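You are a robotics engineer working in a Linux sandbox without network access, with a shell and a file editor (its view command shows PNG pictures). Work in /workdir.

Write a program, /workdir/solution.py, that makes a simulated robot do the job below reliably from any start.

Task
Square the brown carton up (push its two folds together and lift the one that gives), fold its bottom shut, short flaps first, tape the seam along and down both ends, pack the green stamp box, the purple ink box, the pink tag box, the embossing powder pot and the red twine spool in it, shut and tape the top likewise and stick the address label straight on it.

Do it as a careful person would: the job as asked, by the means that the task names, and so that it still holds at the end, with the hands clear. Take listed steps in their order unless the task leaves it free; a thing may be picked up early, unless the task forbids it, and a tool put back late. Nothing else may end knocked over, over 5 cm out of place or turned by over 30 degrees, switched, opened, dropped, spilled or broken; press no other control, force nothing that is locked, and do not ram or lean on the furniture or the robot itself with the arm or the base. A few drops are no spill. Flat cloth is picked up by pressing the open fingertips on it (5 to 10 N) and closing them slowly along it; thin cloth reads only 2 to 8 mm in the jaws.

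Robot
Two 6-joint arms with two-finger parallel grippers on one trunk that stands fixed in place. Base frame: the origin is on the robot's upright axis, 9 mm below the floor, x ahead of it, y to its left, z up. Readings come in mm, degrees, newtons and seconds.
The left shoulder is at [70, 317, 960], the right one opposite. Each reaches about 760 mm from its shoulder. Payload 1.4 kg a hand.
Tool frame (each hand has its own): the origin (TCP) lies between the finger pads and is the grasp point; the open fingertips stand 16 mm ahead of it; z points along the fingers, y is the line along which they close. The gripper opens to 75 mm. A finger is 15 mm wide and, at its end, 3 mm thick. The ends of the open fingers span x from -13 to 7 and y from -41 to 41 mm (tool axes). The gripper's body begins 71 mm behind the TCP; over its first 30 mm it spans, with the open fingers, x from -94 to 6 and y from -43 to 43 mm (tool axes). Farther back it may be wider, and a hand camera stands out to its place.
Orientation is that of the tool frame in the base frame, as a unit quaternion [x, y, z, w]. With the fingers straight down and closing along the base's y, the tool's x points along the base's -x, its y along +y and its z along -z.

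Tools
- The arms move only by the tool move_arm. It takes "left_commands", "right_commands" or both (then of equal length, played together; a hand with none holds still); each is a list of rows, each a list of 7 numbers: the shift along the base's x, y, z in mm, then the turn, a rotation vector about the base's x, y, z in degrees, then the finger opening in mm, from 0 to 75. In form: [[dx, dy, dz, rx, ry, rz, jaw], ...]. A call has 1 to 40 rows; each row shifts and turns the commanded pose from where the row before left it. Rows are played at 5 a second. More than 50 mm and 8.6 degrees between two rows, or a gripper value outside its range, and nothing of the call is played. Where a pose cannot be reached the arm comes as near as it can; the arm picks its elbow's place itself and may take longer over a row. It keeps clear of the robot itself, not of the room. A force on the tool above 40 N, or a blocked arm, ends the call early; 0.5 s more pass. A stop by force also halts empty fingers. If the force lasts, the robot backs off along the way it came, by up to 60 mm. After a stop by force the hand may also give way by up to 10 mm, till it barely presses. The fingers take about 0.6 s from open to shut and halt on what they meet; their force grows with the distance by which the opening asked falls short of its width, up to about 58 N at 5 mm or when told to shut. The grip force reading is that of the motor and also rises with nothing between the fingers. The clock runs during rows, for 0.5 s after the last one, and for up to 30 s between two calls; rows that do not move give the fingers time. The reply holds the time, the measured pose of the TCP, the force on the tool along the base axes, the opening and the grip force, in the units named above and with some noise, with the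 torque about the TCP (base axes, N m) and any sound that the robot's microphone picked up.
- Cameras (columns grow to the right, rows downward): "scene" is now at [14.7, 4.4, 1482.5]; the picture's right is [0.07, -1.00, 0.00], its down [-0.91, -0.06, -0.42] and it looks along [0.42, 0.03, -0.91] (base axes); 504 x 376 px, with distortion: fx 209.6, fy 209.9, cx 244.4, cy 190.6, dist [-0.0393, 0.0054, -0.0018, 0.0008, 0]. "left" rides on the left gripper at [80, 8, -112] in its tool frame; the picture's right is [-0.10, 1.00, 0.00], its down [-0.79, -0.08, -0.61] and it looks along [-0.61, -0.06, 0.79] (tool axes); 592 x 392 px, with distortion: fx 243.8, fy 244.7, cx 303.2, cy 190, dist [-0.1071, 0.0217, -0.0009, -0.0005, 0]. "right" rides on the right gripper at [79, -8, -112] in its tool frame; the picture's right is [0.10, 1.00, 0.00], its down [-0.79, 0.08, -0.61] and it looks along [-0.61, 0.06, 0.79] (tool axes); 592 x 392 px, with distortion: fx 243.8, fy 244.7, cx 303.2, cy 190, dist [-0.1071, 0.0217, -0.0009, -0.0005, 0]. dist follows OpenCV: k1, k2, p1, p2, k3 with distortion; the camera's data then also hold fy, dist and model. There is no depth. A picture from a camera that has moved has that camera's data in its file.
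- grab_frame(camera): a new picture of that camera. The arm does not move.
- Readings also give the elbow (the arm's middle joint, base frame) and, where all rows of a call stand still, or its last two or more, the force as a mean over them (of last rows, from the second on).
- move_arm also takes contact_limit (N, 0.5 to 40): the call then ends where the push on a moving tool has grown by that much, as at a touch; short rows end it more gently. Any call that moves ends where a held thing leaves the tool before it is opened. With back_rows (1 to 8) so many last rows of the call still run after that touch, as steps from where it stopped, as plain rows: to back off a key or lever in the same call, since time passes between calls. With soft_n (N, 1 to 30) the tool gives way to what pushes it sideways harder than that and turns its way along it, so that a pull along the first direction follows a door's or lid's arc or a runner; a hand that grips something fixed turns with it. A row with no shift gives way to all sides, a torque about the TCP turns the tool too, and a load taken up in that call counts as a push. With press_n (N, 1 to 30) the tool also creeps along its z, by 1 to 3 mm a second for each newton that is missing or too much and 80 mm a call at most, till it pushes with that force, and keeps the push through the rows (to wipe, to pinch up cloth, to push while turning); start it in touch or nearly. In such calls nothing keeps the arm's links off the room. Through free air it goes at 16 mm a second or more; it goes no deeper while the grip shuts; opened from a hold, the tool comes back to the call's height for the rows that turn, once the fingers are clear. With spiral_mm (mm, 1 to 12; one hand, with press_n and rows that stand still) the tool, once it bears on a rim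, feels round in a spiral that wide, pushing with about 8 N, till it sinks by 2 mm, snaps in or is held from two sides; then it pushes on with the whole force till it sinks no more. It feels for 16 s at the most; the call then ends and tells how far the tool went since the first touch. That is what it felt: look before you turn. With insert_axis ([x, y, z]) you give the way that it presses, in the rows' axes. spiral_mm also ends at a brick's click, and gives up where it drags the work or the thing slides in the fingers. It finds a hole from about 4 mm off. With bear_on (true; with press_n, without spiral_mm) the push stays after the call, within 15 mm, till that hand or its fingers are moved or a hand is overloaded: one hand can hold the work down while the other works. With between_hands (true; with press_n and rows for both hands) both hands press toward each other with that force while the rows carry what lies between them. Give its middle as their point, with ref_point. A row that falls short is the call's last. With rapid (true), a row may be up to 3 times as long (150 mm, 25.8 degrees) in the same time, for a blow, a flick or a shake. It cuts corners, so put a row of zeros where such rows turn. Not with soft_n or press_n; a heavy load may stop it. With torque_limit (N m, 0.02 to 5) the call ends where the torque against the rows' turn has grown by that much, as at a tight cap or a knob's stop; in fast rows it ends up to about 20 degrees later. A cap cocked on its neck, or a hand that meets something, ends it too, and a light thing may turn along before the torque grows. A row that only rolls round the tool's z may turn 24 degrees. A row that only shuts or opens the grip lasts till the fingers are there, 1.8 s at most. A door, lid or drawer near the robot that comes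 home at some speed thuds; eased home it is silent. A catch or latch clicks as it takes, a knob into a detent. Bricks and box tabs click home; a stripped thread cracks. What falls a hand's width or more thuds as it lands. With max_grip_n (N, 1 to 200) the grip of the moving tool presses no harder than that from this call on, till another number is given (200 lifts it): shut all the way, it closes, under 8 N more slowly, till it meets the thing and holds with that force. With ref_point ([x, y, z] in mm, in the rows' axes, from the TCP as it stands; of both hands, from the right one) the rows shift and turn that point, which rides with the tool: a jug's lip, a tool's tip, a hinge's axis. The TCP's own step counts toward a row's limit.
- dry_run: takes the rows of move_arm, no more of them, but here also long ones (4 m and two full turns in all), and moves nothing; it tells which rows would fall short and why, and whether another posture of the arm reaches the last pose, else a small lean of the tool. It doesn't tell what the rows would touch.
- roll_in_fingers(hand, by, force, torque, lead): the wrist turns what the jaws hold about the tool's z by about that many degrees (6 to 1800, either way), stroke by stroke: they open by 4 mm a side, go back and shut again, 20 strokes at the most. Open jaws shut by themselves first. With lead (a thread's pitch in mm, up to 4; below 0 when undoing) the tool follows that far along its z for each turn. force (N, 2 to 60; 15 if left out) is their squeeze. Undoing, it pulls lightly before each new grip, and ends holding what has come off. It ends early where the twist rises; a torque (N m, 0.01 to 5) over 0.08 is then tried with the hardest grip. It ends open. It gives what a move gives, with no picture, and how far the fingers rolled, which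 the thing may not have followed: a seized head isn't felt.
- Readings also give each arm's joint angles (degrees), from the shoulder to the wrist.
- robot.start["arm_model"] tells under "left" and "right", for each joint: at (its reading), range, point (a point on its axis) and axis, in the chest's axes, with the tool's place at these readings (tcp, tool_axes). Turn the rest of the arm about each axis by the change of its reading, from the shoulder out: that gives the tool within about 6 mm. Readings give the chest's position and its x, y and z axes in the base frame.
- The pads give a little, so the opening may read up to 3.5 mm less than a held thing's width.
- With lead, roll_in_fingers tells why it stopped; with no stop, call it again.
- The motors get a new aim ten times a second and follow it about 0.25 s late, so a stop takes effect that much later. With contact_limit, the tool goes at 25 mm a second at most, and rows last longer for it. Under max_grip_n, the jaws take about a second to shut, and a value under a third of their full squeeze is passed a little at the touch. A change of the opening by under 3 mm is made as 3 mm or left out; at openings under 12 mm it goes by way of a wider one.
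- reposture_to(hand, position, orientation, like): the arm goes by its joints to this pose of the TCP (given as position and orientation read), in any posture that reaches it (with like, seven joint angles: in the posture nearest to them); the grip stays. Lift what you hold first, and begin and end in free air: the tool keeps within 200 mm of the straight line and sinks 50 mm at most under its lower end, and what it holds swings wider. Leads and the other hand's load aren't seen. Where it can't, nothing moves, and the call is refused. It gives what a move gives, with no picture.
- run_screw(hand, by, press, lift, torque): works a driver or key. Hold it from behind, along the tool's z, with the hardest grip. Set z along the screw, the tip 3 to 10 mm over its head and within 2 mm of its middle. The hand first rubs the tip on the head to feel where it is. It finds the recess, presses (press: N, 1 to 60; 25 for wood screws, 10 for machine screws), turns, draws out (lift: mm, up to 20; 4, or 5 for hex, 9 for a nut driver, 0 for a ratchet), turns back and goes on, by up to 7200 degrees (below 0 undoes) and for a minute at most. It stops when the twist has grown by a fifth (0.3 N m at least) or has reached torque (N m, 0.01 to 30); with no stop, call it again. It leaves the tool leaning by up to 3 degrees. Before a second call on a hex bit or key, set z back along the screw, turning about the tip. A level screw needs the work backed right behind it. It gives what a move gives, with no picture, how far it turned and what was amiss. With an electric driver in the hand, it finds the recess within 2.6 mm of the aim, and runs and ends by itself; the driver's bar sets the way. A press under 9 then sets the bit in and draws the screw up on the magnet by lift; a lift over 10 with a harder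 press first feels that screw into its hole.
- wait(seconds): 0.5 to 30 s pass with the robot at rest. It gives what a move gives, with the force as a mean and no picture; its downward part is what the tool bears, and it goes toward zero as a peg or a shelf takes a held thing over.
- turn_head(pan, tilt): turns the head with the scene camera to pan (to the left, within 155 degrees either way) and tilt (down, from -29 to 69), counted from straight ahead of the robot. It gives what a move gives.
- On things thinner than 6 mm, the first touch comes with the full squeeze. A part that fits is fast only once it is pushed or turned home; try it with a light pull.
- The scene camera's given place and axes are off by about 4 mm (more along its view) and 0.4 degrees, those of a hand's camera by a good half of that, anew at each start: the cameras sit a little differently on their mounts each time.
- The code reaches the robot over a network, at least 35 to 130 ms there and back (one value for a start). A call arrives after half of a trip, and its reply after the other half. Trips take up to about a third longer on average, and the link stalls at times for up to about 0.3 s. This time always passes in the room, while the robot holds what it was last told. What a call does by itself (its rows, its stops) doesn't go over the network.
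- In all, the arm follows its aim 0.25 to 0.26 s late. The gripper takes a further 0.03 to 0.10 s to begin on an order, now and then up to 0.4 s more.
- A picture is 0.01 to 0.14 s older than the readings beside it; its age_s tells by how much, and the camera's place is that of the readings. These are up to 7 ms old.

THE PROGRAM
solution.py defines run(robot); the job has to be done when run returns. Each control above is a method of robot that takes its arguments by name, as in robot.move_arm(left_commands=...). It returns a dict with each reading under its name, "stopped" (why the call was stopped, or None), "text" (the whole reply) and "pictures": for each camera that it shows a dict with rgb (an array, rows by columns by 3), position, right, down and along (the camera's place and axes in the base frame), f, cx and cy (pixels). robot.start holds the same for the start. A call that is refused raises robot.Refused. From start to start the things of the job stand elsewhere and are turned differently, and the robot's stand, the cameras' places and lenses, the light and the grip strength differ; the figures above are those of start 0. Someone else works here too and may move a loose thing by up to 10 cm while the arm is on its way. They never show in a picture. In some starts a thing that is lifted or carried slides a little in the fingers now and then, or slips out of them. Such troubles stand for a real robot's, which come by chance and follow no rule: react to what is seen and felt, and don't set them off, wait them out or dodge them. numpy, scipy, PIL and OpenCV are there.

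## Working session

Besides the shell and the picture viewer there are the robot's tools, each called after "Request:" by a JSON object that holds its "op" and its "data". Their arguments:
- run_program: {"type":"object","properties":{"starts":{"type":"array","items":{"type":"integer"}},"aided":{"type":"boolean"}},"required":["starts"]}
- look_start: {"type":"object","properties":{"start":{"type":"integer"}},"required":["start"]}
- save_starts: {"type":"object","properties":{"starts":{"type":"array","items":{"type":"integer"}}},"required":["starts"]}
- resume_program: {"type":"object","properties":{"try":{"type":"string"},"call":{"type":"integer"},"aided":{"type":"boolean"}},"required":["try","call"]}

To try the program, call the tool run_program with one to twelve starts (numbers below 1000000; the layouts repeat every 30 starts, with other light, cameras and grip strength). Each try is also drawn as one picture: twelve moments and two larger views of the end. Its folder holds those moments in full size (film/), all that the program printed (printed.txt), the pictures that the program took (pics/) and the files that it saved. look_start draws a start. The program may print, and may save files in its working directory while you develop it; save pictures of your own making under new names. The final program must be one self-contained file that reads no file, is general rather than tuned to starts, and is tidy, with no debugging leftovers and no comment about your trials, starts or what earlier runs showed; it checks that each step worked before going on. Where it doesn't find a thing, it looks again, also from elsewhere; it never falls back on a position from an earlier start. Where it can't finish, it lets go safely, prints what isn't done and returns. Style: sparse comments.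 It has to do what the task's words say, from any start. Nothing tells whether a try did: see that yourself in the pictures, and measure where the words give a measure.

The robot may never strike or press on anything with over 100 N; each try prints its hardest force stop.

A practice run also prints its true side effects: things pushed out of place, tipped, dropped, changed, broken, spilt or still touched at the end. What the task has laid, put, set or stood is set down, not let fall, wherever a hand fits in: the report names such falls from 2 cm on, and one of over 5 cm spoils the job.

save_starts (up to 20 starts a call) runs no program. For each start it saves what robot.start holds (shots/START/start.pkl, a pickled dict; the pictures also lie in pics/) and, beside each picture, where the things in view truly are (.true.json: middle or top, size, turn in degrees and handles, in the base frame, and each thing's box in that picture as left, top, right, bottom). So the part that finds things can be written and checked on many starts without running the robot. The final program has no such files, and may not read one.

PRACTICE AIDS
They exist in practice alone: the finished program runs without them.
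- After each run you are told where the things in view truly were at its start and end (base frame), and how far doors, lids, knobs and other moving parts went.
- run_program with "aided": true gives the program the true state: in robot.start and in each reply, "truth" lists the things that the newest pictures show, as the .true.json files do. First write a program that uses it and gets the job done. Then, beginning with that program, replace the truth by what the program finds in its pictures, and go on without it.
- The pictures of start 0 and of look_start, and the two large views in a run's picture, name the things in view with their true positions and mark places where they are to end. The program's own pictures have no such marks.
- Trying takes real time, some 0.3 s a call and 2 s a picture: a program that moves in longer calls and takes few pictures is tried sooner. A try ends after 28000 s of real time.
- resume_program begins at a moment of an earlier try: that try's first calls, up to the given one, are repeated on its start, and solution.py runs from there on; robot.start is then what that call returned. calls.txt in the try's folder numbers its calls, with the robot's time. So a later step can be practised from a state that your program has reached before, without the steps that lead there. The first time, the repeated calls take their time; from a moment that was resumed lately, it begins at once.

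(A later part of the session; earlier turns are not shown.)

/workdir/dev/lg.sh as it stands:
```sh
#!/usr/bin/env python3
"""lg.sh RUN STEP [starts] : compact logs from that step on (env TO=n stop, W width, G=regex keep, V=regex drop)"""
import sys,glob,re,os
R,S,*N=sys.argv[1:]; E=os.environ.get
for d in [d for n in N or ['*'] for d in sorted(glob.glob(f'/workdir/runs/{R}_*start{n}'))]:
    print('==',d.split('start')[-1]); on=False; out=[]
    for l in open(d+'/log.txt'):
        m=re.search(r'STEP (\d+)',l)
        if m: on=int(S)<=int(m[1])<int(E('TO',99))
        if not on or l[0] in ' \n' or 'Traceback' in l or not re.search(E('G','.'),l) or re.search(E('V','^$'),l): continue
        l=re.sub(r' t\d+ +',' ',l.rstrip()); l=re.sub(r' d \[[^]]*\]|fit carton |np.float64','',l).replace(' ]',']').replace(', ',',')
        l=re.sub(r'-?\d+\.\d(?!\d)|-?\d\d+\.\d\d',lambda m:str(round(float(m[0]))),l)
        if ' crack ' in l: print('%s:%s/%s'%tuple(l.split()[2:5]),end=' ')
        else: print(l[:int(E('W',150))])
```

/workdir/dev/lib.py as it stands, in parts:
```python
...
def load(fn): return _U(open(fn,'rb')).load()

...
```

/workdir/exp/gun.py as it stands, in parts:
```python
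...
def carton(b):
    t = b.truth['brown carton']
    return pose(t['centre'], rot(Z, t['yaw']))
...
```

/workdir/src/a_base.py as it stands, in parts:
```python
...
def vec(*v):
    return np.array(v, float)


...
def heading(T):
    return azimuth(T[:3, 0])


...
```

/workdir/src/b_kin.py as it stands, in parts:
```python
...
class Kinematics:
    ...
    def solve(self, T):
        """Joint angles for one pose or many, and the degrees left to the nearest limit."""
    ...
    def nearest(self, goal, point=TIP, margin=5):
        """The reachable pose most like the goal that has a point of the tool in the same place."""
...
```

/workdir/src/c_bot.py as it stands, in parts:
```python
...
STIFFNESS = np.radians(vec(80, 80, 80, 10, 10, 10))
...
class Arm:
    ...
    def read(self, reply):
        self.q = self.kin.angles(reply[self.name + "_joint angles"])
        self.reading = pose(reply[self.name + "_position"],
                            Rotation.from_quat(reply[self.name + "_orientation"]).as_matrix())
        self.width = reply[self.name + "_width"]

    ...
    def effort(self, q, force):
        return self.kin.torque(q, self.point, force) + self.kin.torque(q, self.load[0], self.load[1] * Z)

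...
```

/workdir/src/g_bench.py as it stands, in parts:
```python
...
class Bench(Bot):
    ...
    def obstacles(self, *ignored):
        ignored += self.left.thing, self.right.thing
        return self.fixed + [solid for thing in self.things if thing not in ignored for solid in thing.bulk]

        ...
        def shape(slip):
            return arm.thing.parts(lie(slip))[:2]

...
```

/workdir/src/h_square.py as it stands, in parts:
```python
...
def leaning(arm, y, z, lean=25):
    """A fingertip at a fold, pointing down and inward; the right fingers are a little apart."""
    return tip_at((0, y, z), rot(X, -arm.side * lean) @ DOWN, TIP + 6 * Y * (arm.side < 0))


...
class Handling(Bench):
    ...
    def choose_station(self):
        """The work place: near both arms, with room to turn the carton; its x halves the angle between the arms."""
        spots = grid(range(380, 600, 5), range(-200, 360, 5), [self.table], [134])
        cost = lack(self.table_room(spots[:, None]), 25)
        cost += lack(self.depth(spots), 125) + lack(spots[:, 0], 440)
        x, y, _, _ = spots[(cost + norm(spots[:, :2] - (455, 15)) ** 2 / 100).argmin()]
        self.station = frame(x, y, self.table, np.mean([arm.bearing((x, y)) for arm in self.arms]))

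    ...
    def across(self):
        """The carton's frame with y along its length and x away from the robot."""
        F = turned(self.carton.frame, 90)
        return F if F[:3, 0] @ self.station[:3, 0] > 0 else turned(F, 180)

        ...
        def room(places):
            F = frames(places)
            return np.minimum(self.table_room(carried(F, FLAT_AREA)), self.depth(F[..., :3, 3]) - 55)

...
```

```bash
cd /workdir && W=110 dev/lg.sh 056 4 48 | tail -22 | grep -v "^...  *ok.*zzz" | cut -c1-75; W=120 dev/lg.sh 056 1 49 52 | grep -v "^[0-9]* ok" | cut -c1-130
```

```text
206 ok 0.70 [493 -57 743 -36 0 89 84 89 90] [502,-62,916] 144 BB=90 FB=90
208 ok 0.68 [493 -57 743 -37 -1 90 84 89 89] [502,-62,916] 144 BB=90 FB=90
211 clamp [3 89 6] [9 -101 4]
213 ok 0.65 [473 -96 743 -38 -1 90 84 89 90] [482,-100,916] 142 BB=90 FB=90
215 ok 0.64 [473 -96 743 -38 -1 90 84 89 90] [482,-100,916] 142 BB=90 FB=90
218 clamp [1 87 0] [3 -80 -3]
220 ok 0.60 [452 -71 743 -55 0 90 84 89 90] [460,-75,916] 126 BB=90 FB=90
222 ok 0.70 [494 -58 743 -37 0 90 84 89 89] [503,-62,916] 143 BB=90 FB=90
224 ok 0.68 [494 -58 743 -37 -1 90 84 89 89] [503,-62,916] 143 BB=90 FB=90
227 clamp [2 89 1] [8 -101 6]
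229 ok 0.65 [473 -95 742 -38 -2 90 84 89 89] [482,-99,916] 142 BB=90 FB=90
231 ok 0.63 [473 -95 743 -38 -2 90 83 89 90] [482,-99,916] 142 BB=90 FB=90
234 clamp [1 88 0] [3 -80 -3]
236 ok 0.61 [451 -71 742 -55 0 90 84 89 90] [459,-75,916] 126 BB=90 FB=90
238 ok 0.69 [493 -60 743 -37 -1 90 84 89 89] [502,-64,916] 143 BB=90 FB=90
240 ok 0.66 [493 -60 743 -37 -1 90 85 89 89] [502,-64,916] 143 BB=90 FB=90
243 clamp [3 88 1] [9 -101 5]
245 ok 0.67 [473 -96 743 -37 -2 90 85 89 89] [482,-100,916] 143 BB=90 FB=90
247 ok 0.65 [473 -96 743 -37 -2 90 84 89 89] [482,-100,916] 143 BB=90 FB=90
250 clamp [1 87 -1] [4 -80 -3]
252 ok 0.61 [452 -71 742 -55 0 90 84 89 89] [460,-75,916] 126 BB=90 FB=90
<run_path>.Failed: the carton does not turn into place
== 49
59 STEP 1 square the carton up
7:9.41/-8.49 81 ok 0.69 [372 105 750 -94] [331,184,828] -94 LW=2
7:11/-6.45 93 ok 0.71 [369 100 750 -92] [325,177,828] -91 LW=2
7:22/-42 105 ok 0.65 [360 74 750 -81] [305,142,828] -81 LW=2
7:10/-8.19 127 ok 0.70 [377 100 750 -96] [339,180,828] -96 LW=2
7:5.88/2.93 10:27/3.18 13:28/3.38 16:28/3.87 19:30/2.64 22:30/2.90 25:33/3.49 28:33/3.42 147 ok 0.71 [376 100 750 -96] [338,180,82
7:9.04/-8.94 159 ok 0.69 [373 94 750 -92] [330,171,828] -92 LW=2
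7:20/-43 171 ok 0.67 [371 70 750 -86] [320,142,828] -86 LW=2
7:6.25/4.19 10:30/-7.26 13:49/-67 195 ok 0.65 [389 62 750 -86] [339,134,829] -86 LW=2
<run_path>.Failed: the carton does not open
== 52
59 STEP 1 square the carton up
7:3.52/4.57 10:18/4.76 13:20/4.35 16:21/4.49 19:22/4.86 22:22/5.48 25:23/5.87 28:24/6.48 109 ok 0.71 [433 76 740 -100] [400,162,82
7:2.91/2.92 10:22/3.11 13:23/3.80 16:23/4.02 19:23/4.38 22:25/3.43 25:26/4.13 28:27/4.41 129 ok 0.70 [429 74 740 -100] [398,160,82
7:3.94/5.11 10:23/5.38 13:24/5.56 16:25/5.00 19:28/5.02 22:28/5.28 25:28/5.90 28:30/6.21 149 ok 0.70 [428 72 740 -101] [397,159,82
7:2.76/3.55 10:21/3.84 13:23/3.95 16:24/3.49 19:24/4.28 22:24/4.62 25:24/5.01 28:25/5.70 169 ok 0.69 [427 69 740 -101] [396,156,82
7:3.79/1.32 10:24/1.84 13:24/2.53 16:25/2.97 19:25/3.75 22:26/3.04 25:27/3.40 28:30/3.03 189 ok 0.69 [425 69 740 -101] [395,156,82
7:4.28/5.44 10:21/6.08 13:23/6.79 16:23/6.74 19:25/5.79 22:25/6.73 25:26/7.67 28:26/7.44 209 ok 0.69 [424 68 740 -102] [395,155,82
7:3.77/3.41 10:22/3.88 13:23/4.11 16:24/3.87 19:25/4.38 22:25/4.62 25:26/5.34 28:28/5.30 229 ok 0.69 [421 64 740 -103] [394,152,82
7:4.33/2.60 10:25/3.32 13:25/3.39 16:27/2.14 19:28/2.79 22:29/2.91 25:30/3.47 28:31/3.37 249 ok 0.69 [420 64 740 -103] [393,152,82
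<run_path>.Failed: the carton does not open
```

```bash
cd /workdir && TO=2 G="crack|STEP" dev/lg.sh 056 1 31 32 37 48 | grep -v "^[0-9]* STEP" | cut -c1-330; echo; TO=2 G="crack" dev/lg.sh 052 1 | cut -c1-300;  echo; TO=2 G="crack" dev/lg.sh 051 1 | cut -c1-200; grep -h " cal " runs/056*/log.txt; ls runs/056_start{48,49,52}/film | tr '\n' ' '; grep -E "crack 2[58]" runs/056_start52/log.txt | cut -d' ' -f2 | tr '\n' ' '; grep -E "crack" runs/056_start49/log.txt | cut -d' ' -f2 | tr '\n' ' '; grep -E "clamp" runs/056_start48/log.txt | cut -d' ' -f1,2 | tr '\n' ' '
```

```text
== 31
7:4.33/3.72 10:28/3.83 13:29/4.07 16:30/2.18 19:31/2.91 22:35/2.43 25:37/2.24 28:43/0.73 == 32
7:2.42/3.34 10:25/4.01 13:28/3.92 16:30/1.51 19:33/1.22 22:34/1.13 == 37
7:3.25/4.13 10:21/4.31 13:24/4.99 16:25/3.26 19:26/3.83 22:29/3.47 25:33/3.52 == 48
7:2.21/4.51 10:24/4.22 13:27/4.09 16:28/2.10 19:29/2.19 22:31/2.70 25:32/2.71 28:36/1.12 

== 18
7:2.01/4.47 10:23/4.71 13:25/4.63 16:26/3.16 19:27/3.03 22:27/3.43 25:29/3.23 28:32/2.37 7:1.44/3.42 10:22/3.45 13:24/3.00 16:26/1.76 19:28/1.60 22:29/1.86 25:30/0.80 28:34/0.76 == 20
7:3.21/4.50 10:22/4.99 13:23/4.65 16:24/3.84 19:25/3.48 22:25/3.76 25:26/3.01 28:29/2.55 7:3.67/3.42 10:24/3.23 13:25/3.23 16:25/2.88 19:26/1.53 22:28/2.28 25:28/1.57 28:30/1.13 7:4.07/5.29 10:25/4.81 13:27/3.45 16:29/3.54 19:29/3.52 22:30/3.74 25:31/3.12 28:34/2.95 7:3.11/4.35 10:28/3.24 13:29/2.54
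7:3.37/4.68 10:22/5.08 13:23/5.14 16:26/4.49 19:26/5.02 22:27/5.07 25:27/5.78 28:31/6.02 7:3.29/3.84 10:20/4.07 13:22/4.52 16:23/4.72 19:22/4.10 22:24/4.55 25:26/4.52 28:28/4.98 7:4.33/5.85 10:24/5.77 13:27/6.12 16:29/5.14 19:29/5.15 22:31/5.68 25:33/5.32 28:33/5.51 == 9
7:3.13/4.40 10:23/4.56 13:27/3.81 16:28/2.67 19:28/2.18 22:32/1.07 25:33/1.21 

== 19
9:34/355 12:38/355 15:41/353 18:42/353 21:44/353 == 2
9:29/360 12:29/360 15:31/358 18:32/358 21:33/358 24:35/358 27:36/357 9:23/369 12:26/369 15:27/368 18:27/367 21:29/367 24:32/367 27:36/366 == 20
9:32/357 12:41/334 9:25/367 12:27/366 15:29/365 18:31/365 21:34/363 24:41/362 == 22
9:26/368 12:27/368 15:29/367 18:33/366 21:35/367 == 23
9:32/360 12:33/359 15:35/358 18:37/358 21:37/358 24:40/359 27:45/358 == 7
9:24/368 12:26/368 15:28/367 18:30/367 21:33/366 
59 t51   cal [-0.1 0.3 0.1 1.8 0.3 -1.6] [0.2 0.1 -0.3 -0.3 -1 1.1]
59 t51   cal [0.3 0.2 0.6 0.9 -2.3 0.6] [0.2 0.3 0.2 -0.7 -1.6 4.6]
59 t52   cal [0.5 1 0 4.6 -1.6 1.3] [-0.2 0.3 -0.3 -1.4 0.9 -1.5]
59 t54   cal [0.6 0.6 0.1 2.3 -0.6 -2.8] [-0.5 0.3 -0.3 -1.4 2.5 0.8]
59 t52   cal [0 0.5 -0.2 -1.1 -0.3 0.7] [0.3 -0.1 0.2 -3.1 -1.7 3 ]
59 t50   cal [-0.3 0.1 0 -5.4 -0.4 3.5] [0.5 -0.4 0.2 -1 -3 2.5]
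runs/056_start48/film: 00_0s.png 01_44s.png 02_99s.png 03_147s.png 04_198s.png 05_259s.png 06_336s.png 07_380s.png 08_400s.png 09_422s.png 10_441s.png 11_462s.png  runs/056_start49/film: 00_0s.png 01_26s.png 02_43s.png 03_86s.png 04_103s.png 05_123s.png 06_140s.png 07_157s.png 08_178s.png 09_211s.png 10_233s.png 11_262s.png  runs/056_start52/film: 00_0s.png 01_25s.png 02_50s.png 03_95s.png 04_113s.png 05_138s.png 06_172s.png 07_197s.png 08_226s.png 09_264s.png 10_293s.png 11_316s.png t143 t144 t166 t167 t191 t192 t215 t216 t239 t240 t263 t264 t286 t287 t310 t311 t109 t123 t137 t170 t184 t186 t187 t188 t189 t190 t191 t192 t209 t223 t256 t258 t259 97 t158 134 t236 141 t252 202 t367 211 t386 218 t398 227 t417 234 t428 243 t448 250 t459 
```

```bash
cd /workdir && export OMP_NUM_THREADS=1; cat > /tmp/a.py <<'EOF'
exec(open('/workdir/dev/lib.py').read())
import re
log=lambda *a:None
for r in ('056_start52','056_start49','056_start31','056_start32','056_start37','056_start48','052_start9','052_start20','052_start23','052_start18'):
    job=load(f'runs/{r}/state1.pkl')[0]
    L=open(f'runs/{r}/log.txt').read().split('crack')[0]; v=vec(*re.findall(r'fit carton ok \S+ \[([^]]*)\]',L)[-1].split()); job.carton.values=v; job.choose_station(); F=job.across(); s=r[4:]+' %s'%vec(*F[:2,3],heading(F)).round()
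    for arm in job.arms:
      s+=' | '
      for lean in (25,35,45):
        T=arm.kin.nearest(F@leaning(arm,arm.side*188,2,lean)); q,m=arm.kin.solve(T); R=F[:3,:3].T@T[:3,:3]
        e=arm.effort(q,-25*arm.side*F[:3,1])/STIFFNESS
        s+=' %d:%d q5 %d%+d r%d'%(lean,abs(np.degrees(np.arcsin(R[2,1]))),q[4],e[4],arm.room(q,job.obstacles(job.carton),jaw=6-6*arm.side))
    print(s)
EOF
python3 /tmp/a.py; python3 -c "
import cv2,numpy as np
ims=[cv2.imread('runs/056_start'+f) for f in ('49/film/05_123s.png','48/film/09_422s.png')]
print(ims[0].shape); cv2.imwrite('v/m.png',np.hstack([cv2.resize(i[i.shape[0]//5:i.shape[0]*4//5,i.shape[1]//5:i.shape[1]*4//5],(640,480),interpolation=cv2.INTER_CUBIC) for i in ims]))"
```

```text
start52 [432.  80.  -8.] |  25:25 q5 -24-23 r18 35:35 q5 -33-21 r5 45:45 q5 -41-18 r-5 |  25:25 q5 22+20 r13 35:35 q5 32+17 r2 45:45 q5 42+15 r-13
start49 [374. 110.  -6.] |  25:25 q5 -23-23 r8 35:35 q5 -32-20 r5 45:45 q5 -40-18 r0 |  25:25 q5 21+18 r-5 35:35 q5 31+16 r-15 45:45 q5 41+14 r-18
start31 [422. 120.   4.] |  25:25 q5 -24-23 r29 35:35 q5 -33-21 r11 45:45 q5 -42-18 r-6 |  25:25 q5 23+21 r0 35:35 q5 33+19 r-6 45:45 q5 44+16 r-10
start32 [510. -34.   1.] |  25:25 q5 -24-22 r14 35:35 q5 -34-20 r5 45:45 q5 -44-18 r-5 |  25:25 q5 24+23 r-3 35:35 q5 34+21 r-6 45:45 q5 44+18 r-7
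start37 [404. 220.   7.] |  25:25 q5 -22-22 r21 35:35 q5 -30-20 r7 45:45 q5 -38-17 r-7 |  25:25 q5 22+20 r13 35:35 q5 32+17 r0 45:45 q5 41+14 r-13
start48 [ 447. -126.   -7.] |  25:25 q5 -24-22 r31 35:35 q5 -34-20 r24 45:45 q5 -44-17 r17 |  25:25 q5 24+23 r10 35:35 q5 34+21 r4 45:45 q5 43+18 r-1
start9 [498. -38.  -0.] |  25:25 q5 -24-22 r20 35:35 q5 -34-20 r19 45:45 q5 -44-18 r8 |  25:25 q5 24+23 r6 35:35 q5 34+21 r5 45:45 q5 44+18 r5
start20 [406. 122.  -4.] |  25:25 q5 -23-23 r18 35:35 q5 -32-21 r6 45:45 q5 -40-18 r-6 |  25:25 q5 22+19 r6 35:35 q5 32+17 r-6 45:45 q5 42+14 r-19
start23 [390. 148.  -8.] |  25:25 q5 -23-22 r6 35:35 q5 -31-20 r2 45:45 q5 -38-17 r-7 |  25:25 q5 20+17 r-2 35:35 q5 29+14 r-15 45:45 q5 38+11 r-22
start18 [ 449. -126.   -7.] |  25:25 q5 -24-22 r27 35:35 q5 -34-20 r22 45:45 q5 -45-17 r14 |  25:25 q5 24+23 r7 35:35 q5 34+21 r3 45:45 q5 43+18 r-4
(400, 640, 3)
```

View /workdir/v/m.png

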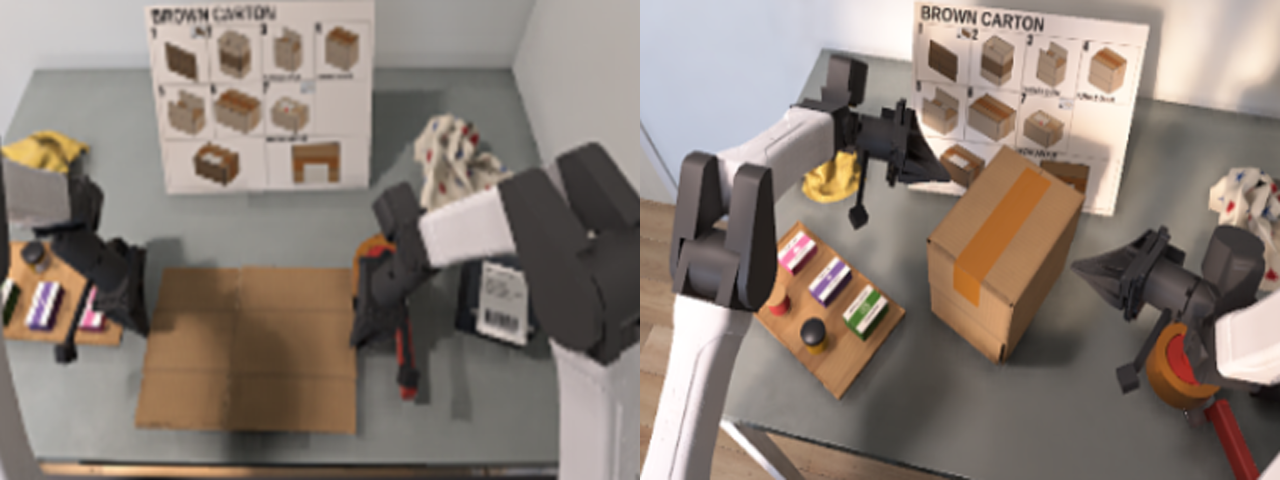

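```bash
cd /workdir && wc -l src/*.py && cat /tmp/fk.txt | tail -80
```

```text
  123 src/a_base.py
  123 src/b_kin.py
  228 src/c_bot.py
  183 src/d_calib.py
  222 src/e_fit.py
  112 src/f_things.py
  164 src/g_bench.py
  358 src/h_square.py
  172 src/i_tape.py
  153 src/j_pack.py
   63 src/k_label.py
   44 src/z_job.py
 1945 total
0 t864 c357 p208 [440. 130.  12.] drag-44,12,-28 flat440,214,-7 s130 ahead0 place0:0,0,-4 ahead30 ahead14 place579:-12,-36,-12 pur55:9,39 pin0:4,-40 emb0:9,63 red0:9,-64 gre80:-35,0 place0:0,0,0 | 2 l turn -5 clamp225 | 5 r turn -1 clamp231
1 t849 c357 p208 [450.  50.   5.] drag-103,-13,-18 flat420,120,0 s130 ahead0 place0:0,0,0 ahead0 ahead0 place31:-12,-12,0 pur0:9,40 pin0:4,-40 emb0:9,63 red0:9,-64 gre122:-11,0 place0:0,0,0
2 t851 c357 p208 [455.  15.   1.] drag77,28,9 flat515,-27,3 s28 ahead0 place0:0,0,0 ahead0 ahead0 place184:-24,-60,-4 pur0:9,39 pin0:4,-40 emb0:9,63 red0:9,-64 gre1:0,0 place0:0,0,0 | 9 r wall -8 take_label25
3 t854 c357 p208 [455.  15.   1.] drag-49,65,13 flat425,36,3 s98 ahead0 place0:0,0,0 ahead0 ahead0 place13:-12,-24,4 pur83:-24,-55 pin62:-20,40 emb0:9,64 red0:9,-63 gre80:-35,0 place0:0,0,0
4 t851 c357 p208 [455.  15.   1.] drag66,17,0 flat470,36,7 s93 ahead0 place0:-12,0,0 ahead0 ahead0 place5:-12,-24,0 pur0:9,40 pin0:4,-39 emb0:9,64 red0:9,-63 gre1:0,0 place0:0,0,4 | 4 l back -30 clamp231 | 5 l back -4 clamp225 | 5 r back -19 clamp231 | 8 l back -51 clamp231 | 8 l tray -2 clamp225 | 8 r back -16 clamp225 | 9 r wall -11 take_label25
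5 t846 c357 p208 [455.  15.   1.] drag-56,-1,-11 flat410,29,-7 s82 ahead0 place0:0,0,0 ahead0 ahead0 place15:-12,-24,4 pur0:9,39 pin0:4,-39 emb0:9,64 red0:9,-64 gre1:0,0 place0:0,0,0 | 9 r wall -9 take_label25
6 t856 c357 p208 [455.  75.   7.] drag-92,-3,-11 flat425,145,-7 s130 ahead0 place0:0,0,0 ahead0 ahead0 place166:-12,-24,-4 pur0:4,40 pin62:-20,-40 emb0:9,63 red0:9,-64 gre1:0,0 place0:0,0,0
7 t897 c370 p222 [440. 160.  15.] drag-44,-19,-39 drag-68,-28,-34 drag-14,-6,-38 flat395,223,7 s130 ahead30 place0:0,0,-4 ahead45 ahead30 place545:-12,-48,-16 pur0:9,40 pin0:4,-40 emb0:9,64 red0:9,-64 gre1:0,0 place0:0,0,0 | 3 r turn -6 fold_short_flaps300 | 5 r turn -5 clamp231
8 t854 c357 p208 [455.  15.   1.] drag-1,37,-41 flat455,-20,12 s40 ahead0 place0:0,0,0 ahead0 ahead0 place13:-12,-36,0 pur59:-20,40 pin62:-20,-40 emb0:9,64 red0:9,-64 gre10:-9,-8 place0:0,0,0 | 5 r back -5 clamp231 | 8 r back -13 clamp225
9 t850 c357 p208 [445.   5.   0.] drag41,11,1 flat505,-37,0 s33 ahead0 place0:0,0,0 ahead0 ahead0 place21:-12,-36,4 pur0:9,-40 pin0:4,39 emb0:9,64 red0:9,-64 gre1:0,0 place1:12,0,0 | 8 r back -5 clamp225
10 t879 c370 p210 [445.  60.   6.] drag-85,23,-13 flat400,137,-7 s130 ahead0 place0:0,0,0 ahead0 ahead0 place87:-12,-12,0 pur26:9,40 pin45:-45,139 pin62:-20,-40 emb0:9,64 red0:9,-64 gre1:0,0 place0:0,0,0
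11 t848 c357 p208 [455.  15.   1.] drag-35,26,-25 flat425,8,-12 s61 ahead0 place0:0,0,0 ahead0 ahead0 place3:-12,-24,0 pur0:9,40 pin0:4,-40 emb0:9,64 red0:9,-63 gre1:0,0 place0:0,0,0 | 9 r wall -17 take_label25
12 t860 c357 p208 [455.  70.   6.] drag-62,10,-9 flat425,140,0 s130 ahead0 place0:0,0,0 ahead0 ahead0 place143:-12,-24,-4 pur0:9,40 pin0:4,-40 emb0:9,64 red0:9,-64 gre1:0,0 place0:0,0,0
13 t845 c357 p208 [480.  25.   2.] drag-69,16,-12 flat465,109,0 s130 ahead0 place0:0,0,0 ahead0 ahead0 place75:-12,-12,4 pur59:-20,39 pin0:4,-40 emb23:-29,63 red0:9,-64 gre80:-35,0 place0:0,0,0 | 9 r wall -1 take_label25
14 t850 c357 p208 [455.  25.   2.] drag68,9,-20 flat515,74,3 s119 ahead0 place0:0,0,0 ahead0 ahead0 place26:-12,-12,0 pur0:9,40 pin0:4,-40 emb0:9,64 red0:9,-64 gre1:0,0 place0:-12,0,0 | 1 r turn -1 play178 | 1 r gun 0 crack150 | 4 l back -19 clamp231 | 8 l back -29 clamp231
```

```bash
cd /workdir && cat src/h_square.py
```

```text
# ---------------------------------------------------------------- handling the carton

FOLD = 180
FLAT_AREA = np.vstack([grid((-126, 126), range(-180, 181, 30), [0], [0]), grid(range(-100, 101, 25), (-180, 180), [0], [0]),
                       grid([0], (-54, 54), [0], [126])])
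FLAT_FOLDS = grid([0], (-FOLD, FOLD), [0], [0])


def lack(room, wanted):
    return np.maximum(wanted - room, 0) ** 2


def leaning(arm, y, z, lean=25):
    """A fingertip at a fold, pointing down and inward; the right fingers are a little apart."""
    return tip_at((0, y, z), rot(X, -arm.side * lean) @ DOWN, TIP + 6 * Y * (arm.side < 0))


def slanted(az, pitch):
    """Fingers pointing along az and down by pitch, the camera above them."""
    return rot(Z, az) @ rot(Y, pitch - 90) @ DOWN


def level(arm, az, dip):
    """Fingers pointing along az and down by dip, one above the other, the camera on the arm's inner side."""
    return rot(Z, az) @ axes(rot(Y, dip) @ X, -arm.side * Y)


def against(arm, F, half, up=0, force=0):
    """The fingertips on an upright wall, half a span to the arm's side of a frame; they grip only while nearly level."""
    inward = -arm.side * F[:3, 1]
    p = F[:3, 3] - half * inward + up * Z
    bearing = arm.bearing(p)
    swing = np.interp(-arm.side * wrap(azimuth(inward) - bearing), (-10, 55, 125), (12, 38, 74))
    for dip in range(13, 60, 3):
        T = tip_at(p, level(arm, bearing - arm.side * swing, dip))
        if arm.room(arm.kin.solve(T)[0], jaw=0) > 6:
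            break
    return T, force * inward


def folder(arm, angle, off=0, force=0):
    """The fingertips on the outside of a short flap, about the carton's rim."""
    s, c = sincos(angle)
    normal, r = unit((0, arm.side * c, max(s, 0))), 58 if angle > 0 else FLAP
    p = vec(-6, arm.side * (104 - r * s), r * c + 55 - r) + (4 + off) * normal
    return tip_at(p, rot(X, -15 * arm.side) @ slanted(0, 74)), -force * normal


class Handling(Bench):
    def table_room(self, balls):
        """Millimetres between these balls and the other things, as seen from above."""
        posts = [Solid(s.pose, 0 * Z, 2 * s.half + 999 * Z, form=s.form) for s in self.obstacles(self.carton) if s not in self.fixed]
        return clearance(balls, posts + self.fixed)

    def choose_station(self):
        """The work place: near both arms, with room to turn the carton; its x halves the angle between the arms."""
        spots = grid(range(380, 600, 5), range(-200, 360, 5), [self.table], [134])
        cost = lack(self.table_room(spots[:, None]), 25)
        cost += lack(self.depth(spots), 125) + lack(spots[:, 0], 440)
        x, y, _, _ = spots[(cost + norm(spots[:, :2] - (455, 15)) ** 2 / 100).argmin()]
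        self.station = frame(x, y, self.table, np.mean([arm.bearing((x, y)) for arm in self.arms]))

    def best_place(self, poses, yaw, price=lambda F: 0):
        """The frame near the station in which the arms best reach these poses, given about the carton's rim."""
        steps = grid(range(-60, 100, 12), range(-96, 100, 12), [0], range(-20, 21, 4))
        F = frame(*(steps + (*self.station[:2, 3], self.carton.rim, yaw)).T)
        cost = price(F) + norm(steps / (20, 20, 1, 5)) ** 2 + lack(self.depth(F[:, :3, 3]), 115) + lack(F[:, 0, 3], 435)
        cost += lack(self.table_room(carried(F, grid([0], [0], [-100], [134]))), 15)
        for arm, T in poses:
            q, margin = arm.kin.solve(F @ T)
            room = arm.room(q, self.obstacles(self.carton), jaw=0)
            cost += lack(margin, 12) + lack(room, 20) / 4 + 3 * lack(room, 6)
        log("  place", cost.min(), steps[cost.argmin()])
        return F[cost.argmin()]

    def across(self):
        """The carton's frame with y along its length and x away from the robot."""
        F = turned(self.carton.frame, 90)
        return F if F[:3, 0] @ self.station[:3, 0] > 0 else turned(F, 180)

    def slide_at(self, F):
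        """How far the left fold is to travel while the carton opens."""
        return np.clip(75 - dot(self.station[:3, 3] - F[..., :3, 3], F[..., :3, 1]), 0, 130)

    def lay_out(self):
        """Drags the flat carton to where both hands have room at its folds."""
        def frames(places):
            return frame(places[..., 0], places[..., 1], self.table, places[..., 2])

        def room(places):
            F = frames(places)
            return np.minimum(self.table_room(carried(F, FLAT_AREA)), self.depth(F[..., :3, 3]) - 55)

        solids, (x, y, _) = self.obstacles(self.carton), self.station[:3, 3]
        for _ in range(8):
            here = vec(*self.carton.values[:2], wrap(self.carton.values[3] + 90))
            places = np.vstack([here, grid(x + np.arange(-90, 70, 15), y + np.arange(-140, 210, 7), range(-28, 37, 4))])
            F, wanted = frames(places), np.where(np.arange(len(places)), 12, 4)
            tube = F[:, :3, 3] + (75 - self.slide_at(F))[:, None] * F[:, :3, 1]
            cost = (norm(tube - self.station[:3, 3]) / 20) ** 2 + ((places[:, 2] - heading(self.station)) / 7) ** 2
            cost += lack(room(places), wanted) + lack(self.depth(carried(F, FLAT_FOLDS)).min(-1) - 40, wanted)
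            for arm in self.arms:
                q, margin = arm.kin.solve(F @ leaning(arm, arm.side * (FOLD + 9), 5))
                cost += 2 * lack(arm.room(q, solids, jaw=6 - 6 * arm.side), wanted) + lack(2 * margin, wanted + 4)
                cost += lack((tube + 110 * arm.side * F[:, :3, 1])[:, 0] - 365, wanted)
            if cost[0] < cost.min() + 10:
                return
            path = detour(here, places[cost.argmin()], room, vec(30, 30, 8), 16)[0]
            self.drag(frames(path[:1 + math.ceil(20 / (1 + abs(path[-1, 2] - here[2]) // 55))]))
        raise Failed("the flat carton does not slide into place")

    def drag(self, path):
        def press(arm, F, up=0):
            p = apply(F, arm.side * spot + (11 + up) * Z)
            return tip_at(p, slanted(arm.bearing(p), 78))

        def stroke(arm):
            poses = [press(arm, F) for F in path]
            pulls = [2.5 * unit(apply(B, TIP) - apply(A, TIP) + 1e-3) for A, B in zip(poses, poses[1:])]
            return [(T, pull - 6 * Z) for T, pull in zip(poses[:1] + poses + poses[-1:], [0] + pulls + [pulls[-1], 0])]

        flat = self.carton
        spot = rot(Z, heading(self.station) - heading(path[len(path) // 2])) @ (92 * Y)
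        self.approach(flat, lambda: {arm: press(arm, turned(flat.frame, 90), 60) for arm in self.arms})
        if norm(flat.values[:2] - path[0][:2, 3]) < 12:
            self.both(lambda arm: [press(arm, path[0])], speed=15)
            self.both(stroke, speed=10)
            self.both(lambda arm: [press(arm, path[-1]), press(arm, path[-1], 90)], speed=20)
            flat.values = vec(*path[-1][:3, 3], heading(path[-1]) - 90)
            self.find(flat)

    def fold_at(self, arm):
        """Where this arm's fingertip meets its fold, along the carton and above the table."""
        s, c = sincos(self.carton.skew)
        return arm.side * (105 + 77 * s), 1.5 if arm is self.left else 1.2 + 150 * c

    def crack(self, jaw):
        """Holds the right fold up and squeezes ever harder; gives the angle to which the carton opens."""
        def at(arm, out, up, squeeze=0, down=0):
            y, z = self.fold_at(arm)
            F = self.across()
            return F @ leaning(arm, y + arm.side * out, z + up + error.get(arm, 0)), -squeeze * arm.side * F[:3, 1] - down * Z

        (left, right), error, heights = self.arms, {}, []
        self.approach(self.carton, lambda: {arm: at(arm, 12, 55)[0] for arm in self.arms})
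        right.jaw, angle = jaw, 90 - self.carton.skew
        weight = {left: 2.5, right: 2.5 * (angle < 3)}
        self.both(lambda arm: [at(arm, 8, 10)] * 2, speed=15)
        self.settle(left, right, times=1)
        self.both(lambda arm: [at(arm, 8, 0, 0, weight[arm])] * 2, speed=5)
        error = {arm: arm.tip[2] - apply(arm.goal, TIP)[2] for arm in self.arms if weight[arm]}
        self.both(lambda arm: [at(arm, 0, 0, squeeze, weight[arm]) for squeeze in (1, 3, 5, 7)], speed=4)
        span = norm(np.subtract(*map(self.fold_at, self.arms)))
        for squeeze in range(7, 29, 3):
            log("  crack", squeeze, right.tip[2] - self.table, norm(left.tip - right.tip) - span)
            if norm(left.tip - right.tip) < span - (14 if heights else 1) and right.tip[2] < self.table + 65:
                break
            if angle > 25 or heights and heights[-1] > heights[0] + 9:
                return math.degrees(math.asin(min((right.tip[2] - self.table) / 150, 0.98)))
            self.move({left: [at(left, 0, 0, squeeze, 2.5 - squeeze / 16)], right: [at(right, 0, 22, squeeze, squeeze / 16 - 0.5)]}, 5)
            heights.append(right.tip[2])
        self.both(lambda arm: [(arm.goal, arm.force / 4), at(arm, 2, 2), at(arm, 8, 2), at(arm, 8, 40)], speed=8)
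        return 0

    def bend(self, F, start, slide):
        """Swings the right wall up and on past square, so that the creases set; gives the place of the left fold."""
        def hands(angle):
            s, c = sincos(angle)
            shift = slide * np.clip((angle - start) / (91 - start), 0, 1) ** 1.5
            push = vec(0, *(np.interp(angle, (15, 50, 75, 90, 100, 140), force)
                            for force in ((8, 7.3, 6, 4, 1.7, -0.8), (-0.8, -2.5, -4, -6, -10.5, -5.3))))
            brace = vec(0, -push[1] - min(shift / 2, 2.5), -2.5)
            return {left: (F @ leaning(left, y - shift, 2, np.interp(angle, (60, 88), (25, 32))), F[:3, :3] @ brace),
                    right: (F @ leaning(right, y - shift - 212 - 150 * c, 3 + 150 * s, np.interp(angle, (25, 50, 90, 140), (25, 35, 35, 25))),
                            F[:3, :3] @ push)}

        def play(angles, *arms):
            done = self.move({arm: [hands(angle)[arm] for angle in angles] for arm in arms})
            log("  bend", angles[-1], apply(inv(F), left.tip), apply(inv(F), right.tip))
            return done

        left, right = self.arms
        y = apply(inv(F), left.tip)[1]
        risen = play(np.linspace(start + 2, 90, 2 + round((90 - start) / 3)), left, right) and right.tip[2] > self.table + 140
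        y, slide = apply(inv(F), left.tip)[1], 0
        self.go(left, *[F @ leaning(left, y + out, up, 32) for out, up in ((0, 5), (15, 40), (85, 150), (130, 220))], speed=25)
        if risen:
            play((*range(92, 149, 4), 148), right)
        self.go(right, right.pose, shifted(right.pose, 50 * Z), speed=4)
        self.go(right, shifted(right.goal, 70 * (Z - F[:3, 1])), speed=15)
        return F @ pose((y - 3) * Y)

    def identify(self, fold, flat):
        """Finds out how far the carton has opened."""
        views = self.look()
        guesses = [Carton((*apply(fold, (-HALF_LENGTH - HALF_WIDTH * sincos(skew)[0]) * Y), heading(fold) - 90, skew))
                   for skew in (3, 25, 50, 70)] + [flat]
        best = next((guess for guess in guesses if guess.fit(views, 60, 25) and guess.score > 0.6), None)
        self.things[0] = self.carton = best or max(guesses, key=lambda guess: guess.score)
        if self.carton is not flat and self.carton.skew > 86:
            flat.values = self.carton.values[:4]
            self.things[0] = self.carton = flat
        if not best:
            self.find(self.carton)

    def square(self):
        self.choose_station()
        flat = self.carton
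        flat.skew = 88
        for jaw in 13, 10, 15, 12, 8, 17, 13, 11:
            if self.carton is flat:
                self.lay_out()
            angle = self.crack(jaw)
            if angle:
                self.identify(self.bend(self.across(), angle, self.slide_at(self.across()) * (angle < 40)), flat)
            else:
                self.find(self.carton)
            if self.carton.skew < 8:
                return
        raise Failed("the carton does not open")

    def clamp(self, half, path_of, force=5):
        """Presses a fingertip on each of two opposite walls and carries the point between them through some frames."""
        half += BOARD
        self.approach(self.carton, lambda: {arm: against(arm, path_of()[0], half + 32, 25)[0] for arm in self.arms}, "scene")
        path = path_of()
        self.both(lambda arm: [against(arm, path[0], half + 14)], speed=18)
        self.both(lambda arm: [against(arm, path[0], half, 0, f) for f in (0, 1.5, 3, force)], speed=5)
        self.both(lambda arm: [against(arm, F, half, 0, force) for F in path], speed=11, turn=3.2)
        log("  clamp", *[apply(inv(path[-1]), arm.tip) for arm in self.arms])
        self.both(lambda arm: [against(arm, path[-1], half, 0, f) for f in (force, 3, 1.5, 0)]
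                  + [against(arm, path[-1], half + 20), against(arm, path[-1], half + 32, 25)], speed=12)

    def roll(self, grip, edge, beyond):
        """Tips the carton over its far edge; its middle ends that far beyond the edge, as near the station as may be."""
        def path():
            for ahead in range(0, 120, 15):
                self.planned = self.station @ pose(ahead * X)
                A, B = self.across() @ pose(edge * X), self.planned @ pose(-beyond * X)
                frames = [blend(A, B, min(a / pulled, 1), 0 * X) @ pose(rot(Y, a) @ lever) for a in range(0, 91, 5)]
                if all(against(arm, F, HALF_LENGTH + BOARD)[0][2, 2] > -0.25 for F in frames[3:] for arm in self.arms):
                    break
            return frames

        lever = vec(grip[0] - edge, 0, grip[1])
        pulled = azimuth((lever[2], -lever[0])) - 12
        self.clamp(HALF_LENGTH, path)
        self.carton.values[:5] = *self.planned[:3, 3], heading(self.station) + 90, 0

    def stand_up(self):
        self.roll((-36, 88), 125, 78)
        self.carton.lying = False
        self.find(self.carton)

    def face(self, seam, place=None, slack=(10, 3.5)):
        """Turns and slides the standing carton till its seam has this heading and its middle this place."""
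        def path():
            now = carton.values[3]
            left = seam - now
            start = wrap(now - heading(self.station) + np.clip(left, -90, 90) / 2, 90) - np.clip(left, -90, 90) / 2
            start = start if abs(start) <= 50 else wrap(start, 90)
            self.planned = np.clip(start + left, -50, 50) - start
            A = frame(*carton.values[:2], carton.rim - 24, heading(self.station) + start)
            B = frame(*place[:2], carton.rim - 24, heading(A) + self.planned)
            return [A] + [shifted(blend(A, B, s), 3 * Z) for s in np.linspace(0, 1, 9)] + [B]

        carton, place = self.carton, self.station[:3, 3] if place is None else place
        for _ in range(7):
            if norm(carton.values[:2] - place[:2]) < slack[0] and abs(seam - carton.values[3]) < slack[1]:
                return
            on_ends = abs(wrap(heading(path()[0]) - carton.values[3], 180)) > 45
            self.clamp(HALF_LENGTH if on_ends else HALF_WIDTH, path)
            carton.values[:4] = *place[:2], self.table, carton.values[3] + self.planned
            self.find(carton, "scene")
        raise Failed("the carton does not turn into place")

    def rim_frame(self):
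        F = self.across()
        F[2, 3] = self.carton.rim
        return F

    def flap_toward(self, way):
        return round((azimuth(way) - self.carton.values[3]) / 90) % 4

    def fold_short_flaps(self):
        def at(*stage):
            F, (T, force) = self.rim_frame(), folder(*stage)
            return F @ T, F[:3, :3] @ force

        def now(arm):
            return self.carton.flaps[self.flap_toward(arm.side * self.station[:3, 1])]

        def stroke(arm):
            there = [at(arm, a, 0, np.interp(a, (now(arm), now(arm) + 45, 132), (0, 4, 7.5))) for a in np.linspace(now(arm), 132, 18)]
            return there + there[-1:] + [at(arm, a, 0, (a - 70) / 12) for a in (115, 100, 85, 70)]

        for _ in range(3):
            self.approach(self.carton, lambda: {arm: at(arm, now(arm), 35)[0] for arm in self.arms}, "scene")
            self.both(lambda arm: [at(arm, now(arm), 8)] + stroke(arm), speed=14)
            self.both(lambda arm: [shifted(arm.goal, 80 * Z + 60 * arm.side * self.station[:3, 1])], speed=25)
            self.carton.flaps[::2] = 67
            self.find(self.carton, loose=range(4))
            if self.carton.flaps[::2].min() > 57:
                return
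        raise Failed("the short flaps do not stay folded")

    def face_robot(self):
        yaw = self.carton.values[3]
        self.face(yaw + wrap(heading(self.station) + 90 - yaw, 180), slack=(25, 8))

    def fold_long_flap(self, far):
        """Presses the flap's corner down with the right hand's flank; True if it went down."""
        def at(angle, up=0, force=0):
            s, c = sincos(angle)
            r = np.interp(angle, (50, 90), (76, 70))
            p = (76 - r * s, -105, r * c + 9 + up) if far else (r * s - 88, -105, r * c + 11 + up)
            return F @ tip_at(p, level(right, 70, 12), right.point), -force * Z

        right, F = self.right, self.rim_frame()
        i = self.flap_toward(F[:3, 0] * (1 if far else -1))
        now, right.point = self.carton.flaps[i], TIP - (22 if far else 30) * Z
        self.reach({right: at(now, 30)[0]}, 0)
        self.go(right, at(now, 8), at(now), at(now, 0, 7),
                *[at(a, 0, np.interp(a, (0, 15, 40, 70), (7, 10, 10, 6))) for a in np.linspace(now, 90, 18)], speed=10)
        down = right.tip[2] < self.carton.rim + 35
        log("  long", apply(inv(F), right.tip))
        self.go(right, *[at(a, 4) for a in np.linspace(90, 30, 8)], at(20, 35), speed=15)
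        right.point, self.carton.flaps[i] = TIP, 42 if down else now
        return down

    def fold_flaps(self):
        def holder(z):
            F, (s, _) = self.rim_frame(), sincos(carton.flaps)
            gap = FLAP / 2 * (s[2] - s[0]) * carton.frame[:3, 0]
            return shifted(F @ tip_at((-28, 0, z), slanted(0, 72)), gap)

        carton, left = self.carton, self.left
        self.fold_short_flaps()
        for _ in range(4):
            self.face_robot()
            far = self.flap_toward(self.station[:3, 0])
            if carton.flaps[far] < 32:
                self.approach(carton, lambda: {left: holder(110), self.right: self.rim_frame() @ tip_at((60, -170, 125), level(self.right, 70, 12))})
                self.go(left, holder(45), speed=20, jaw=75)
                self.settle(left)
                self.go(left, (holder(-8), -3 * Z), speed=10)
                log("  holder", apply(inv(self.rim_frame()), left.tip))
                done = self.fold_long_flap(True)
                self.go(left, holder(110), shifted(holder(130), 150 * self.station[:3, 1]), speed=18)
            if carton.flaps[far] >= 32:
                self.find(carton, loose=range(4))
                self.fold_long_flap(False)
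            self.find(carton, loose=range(4))
            if carton.flaps[1::2].min() >= 32:
                return
        raise Failed("the long flaps do not stay folded")
```

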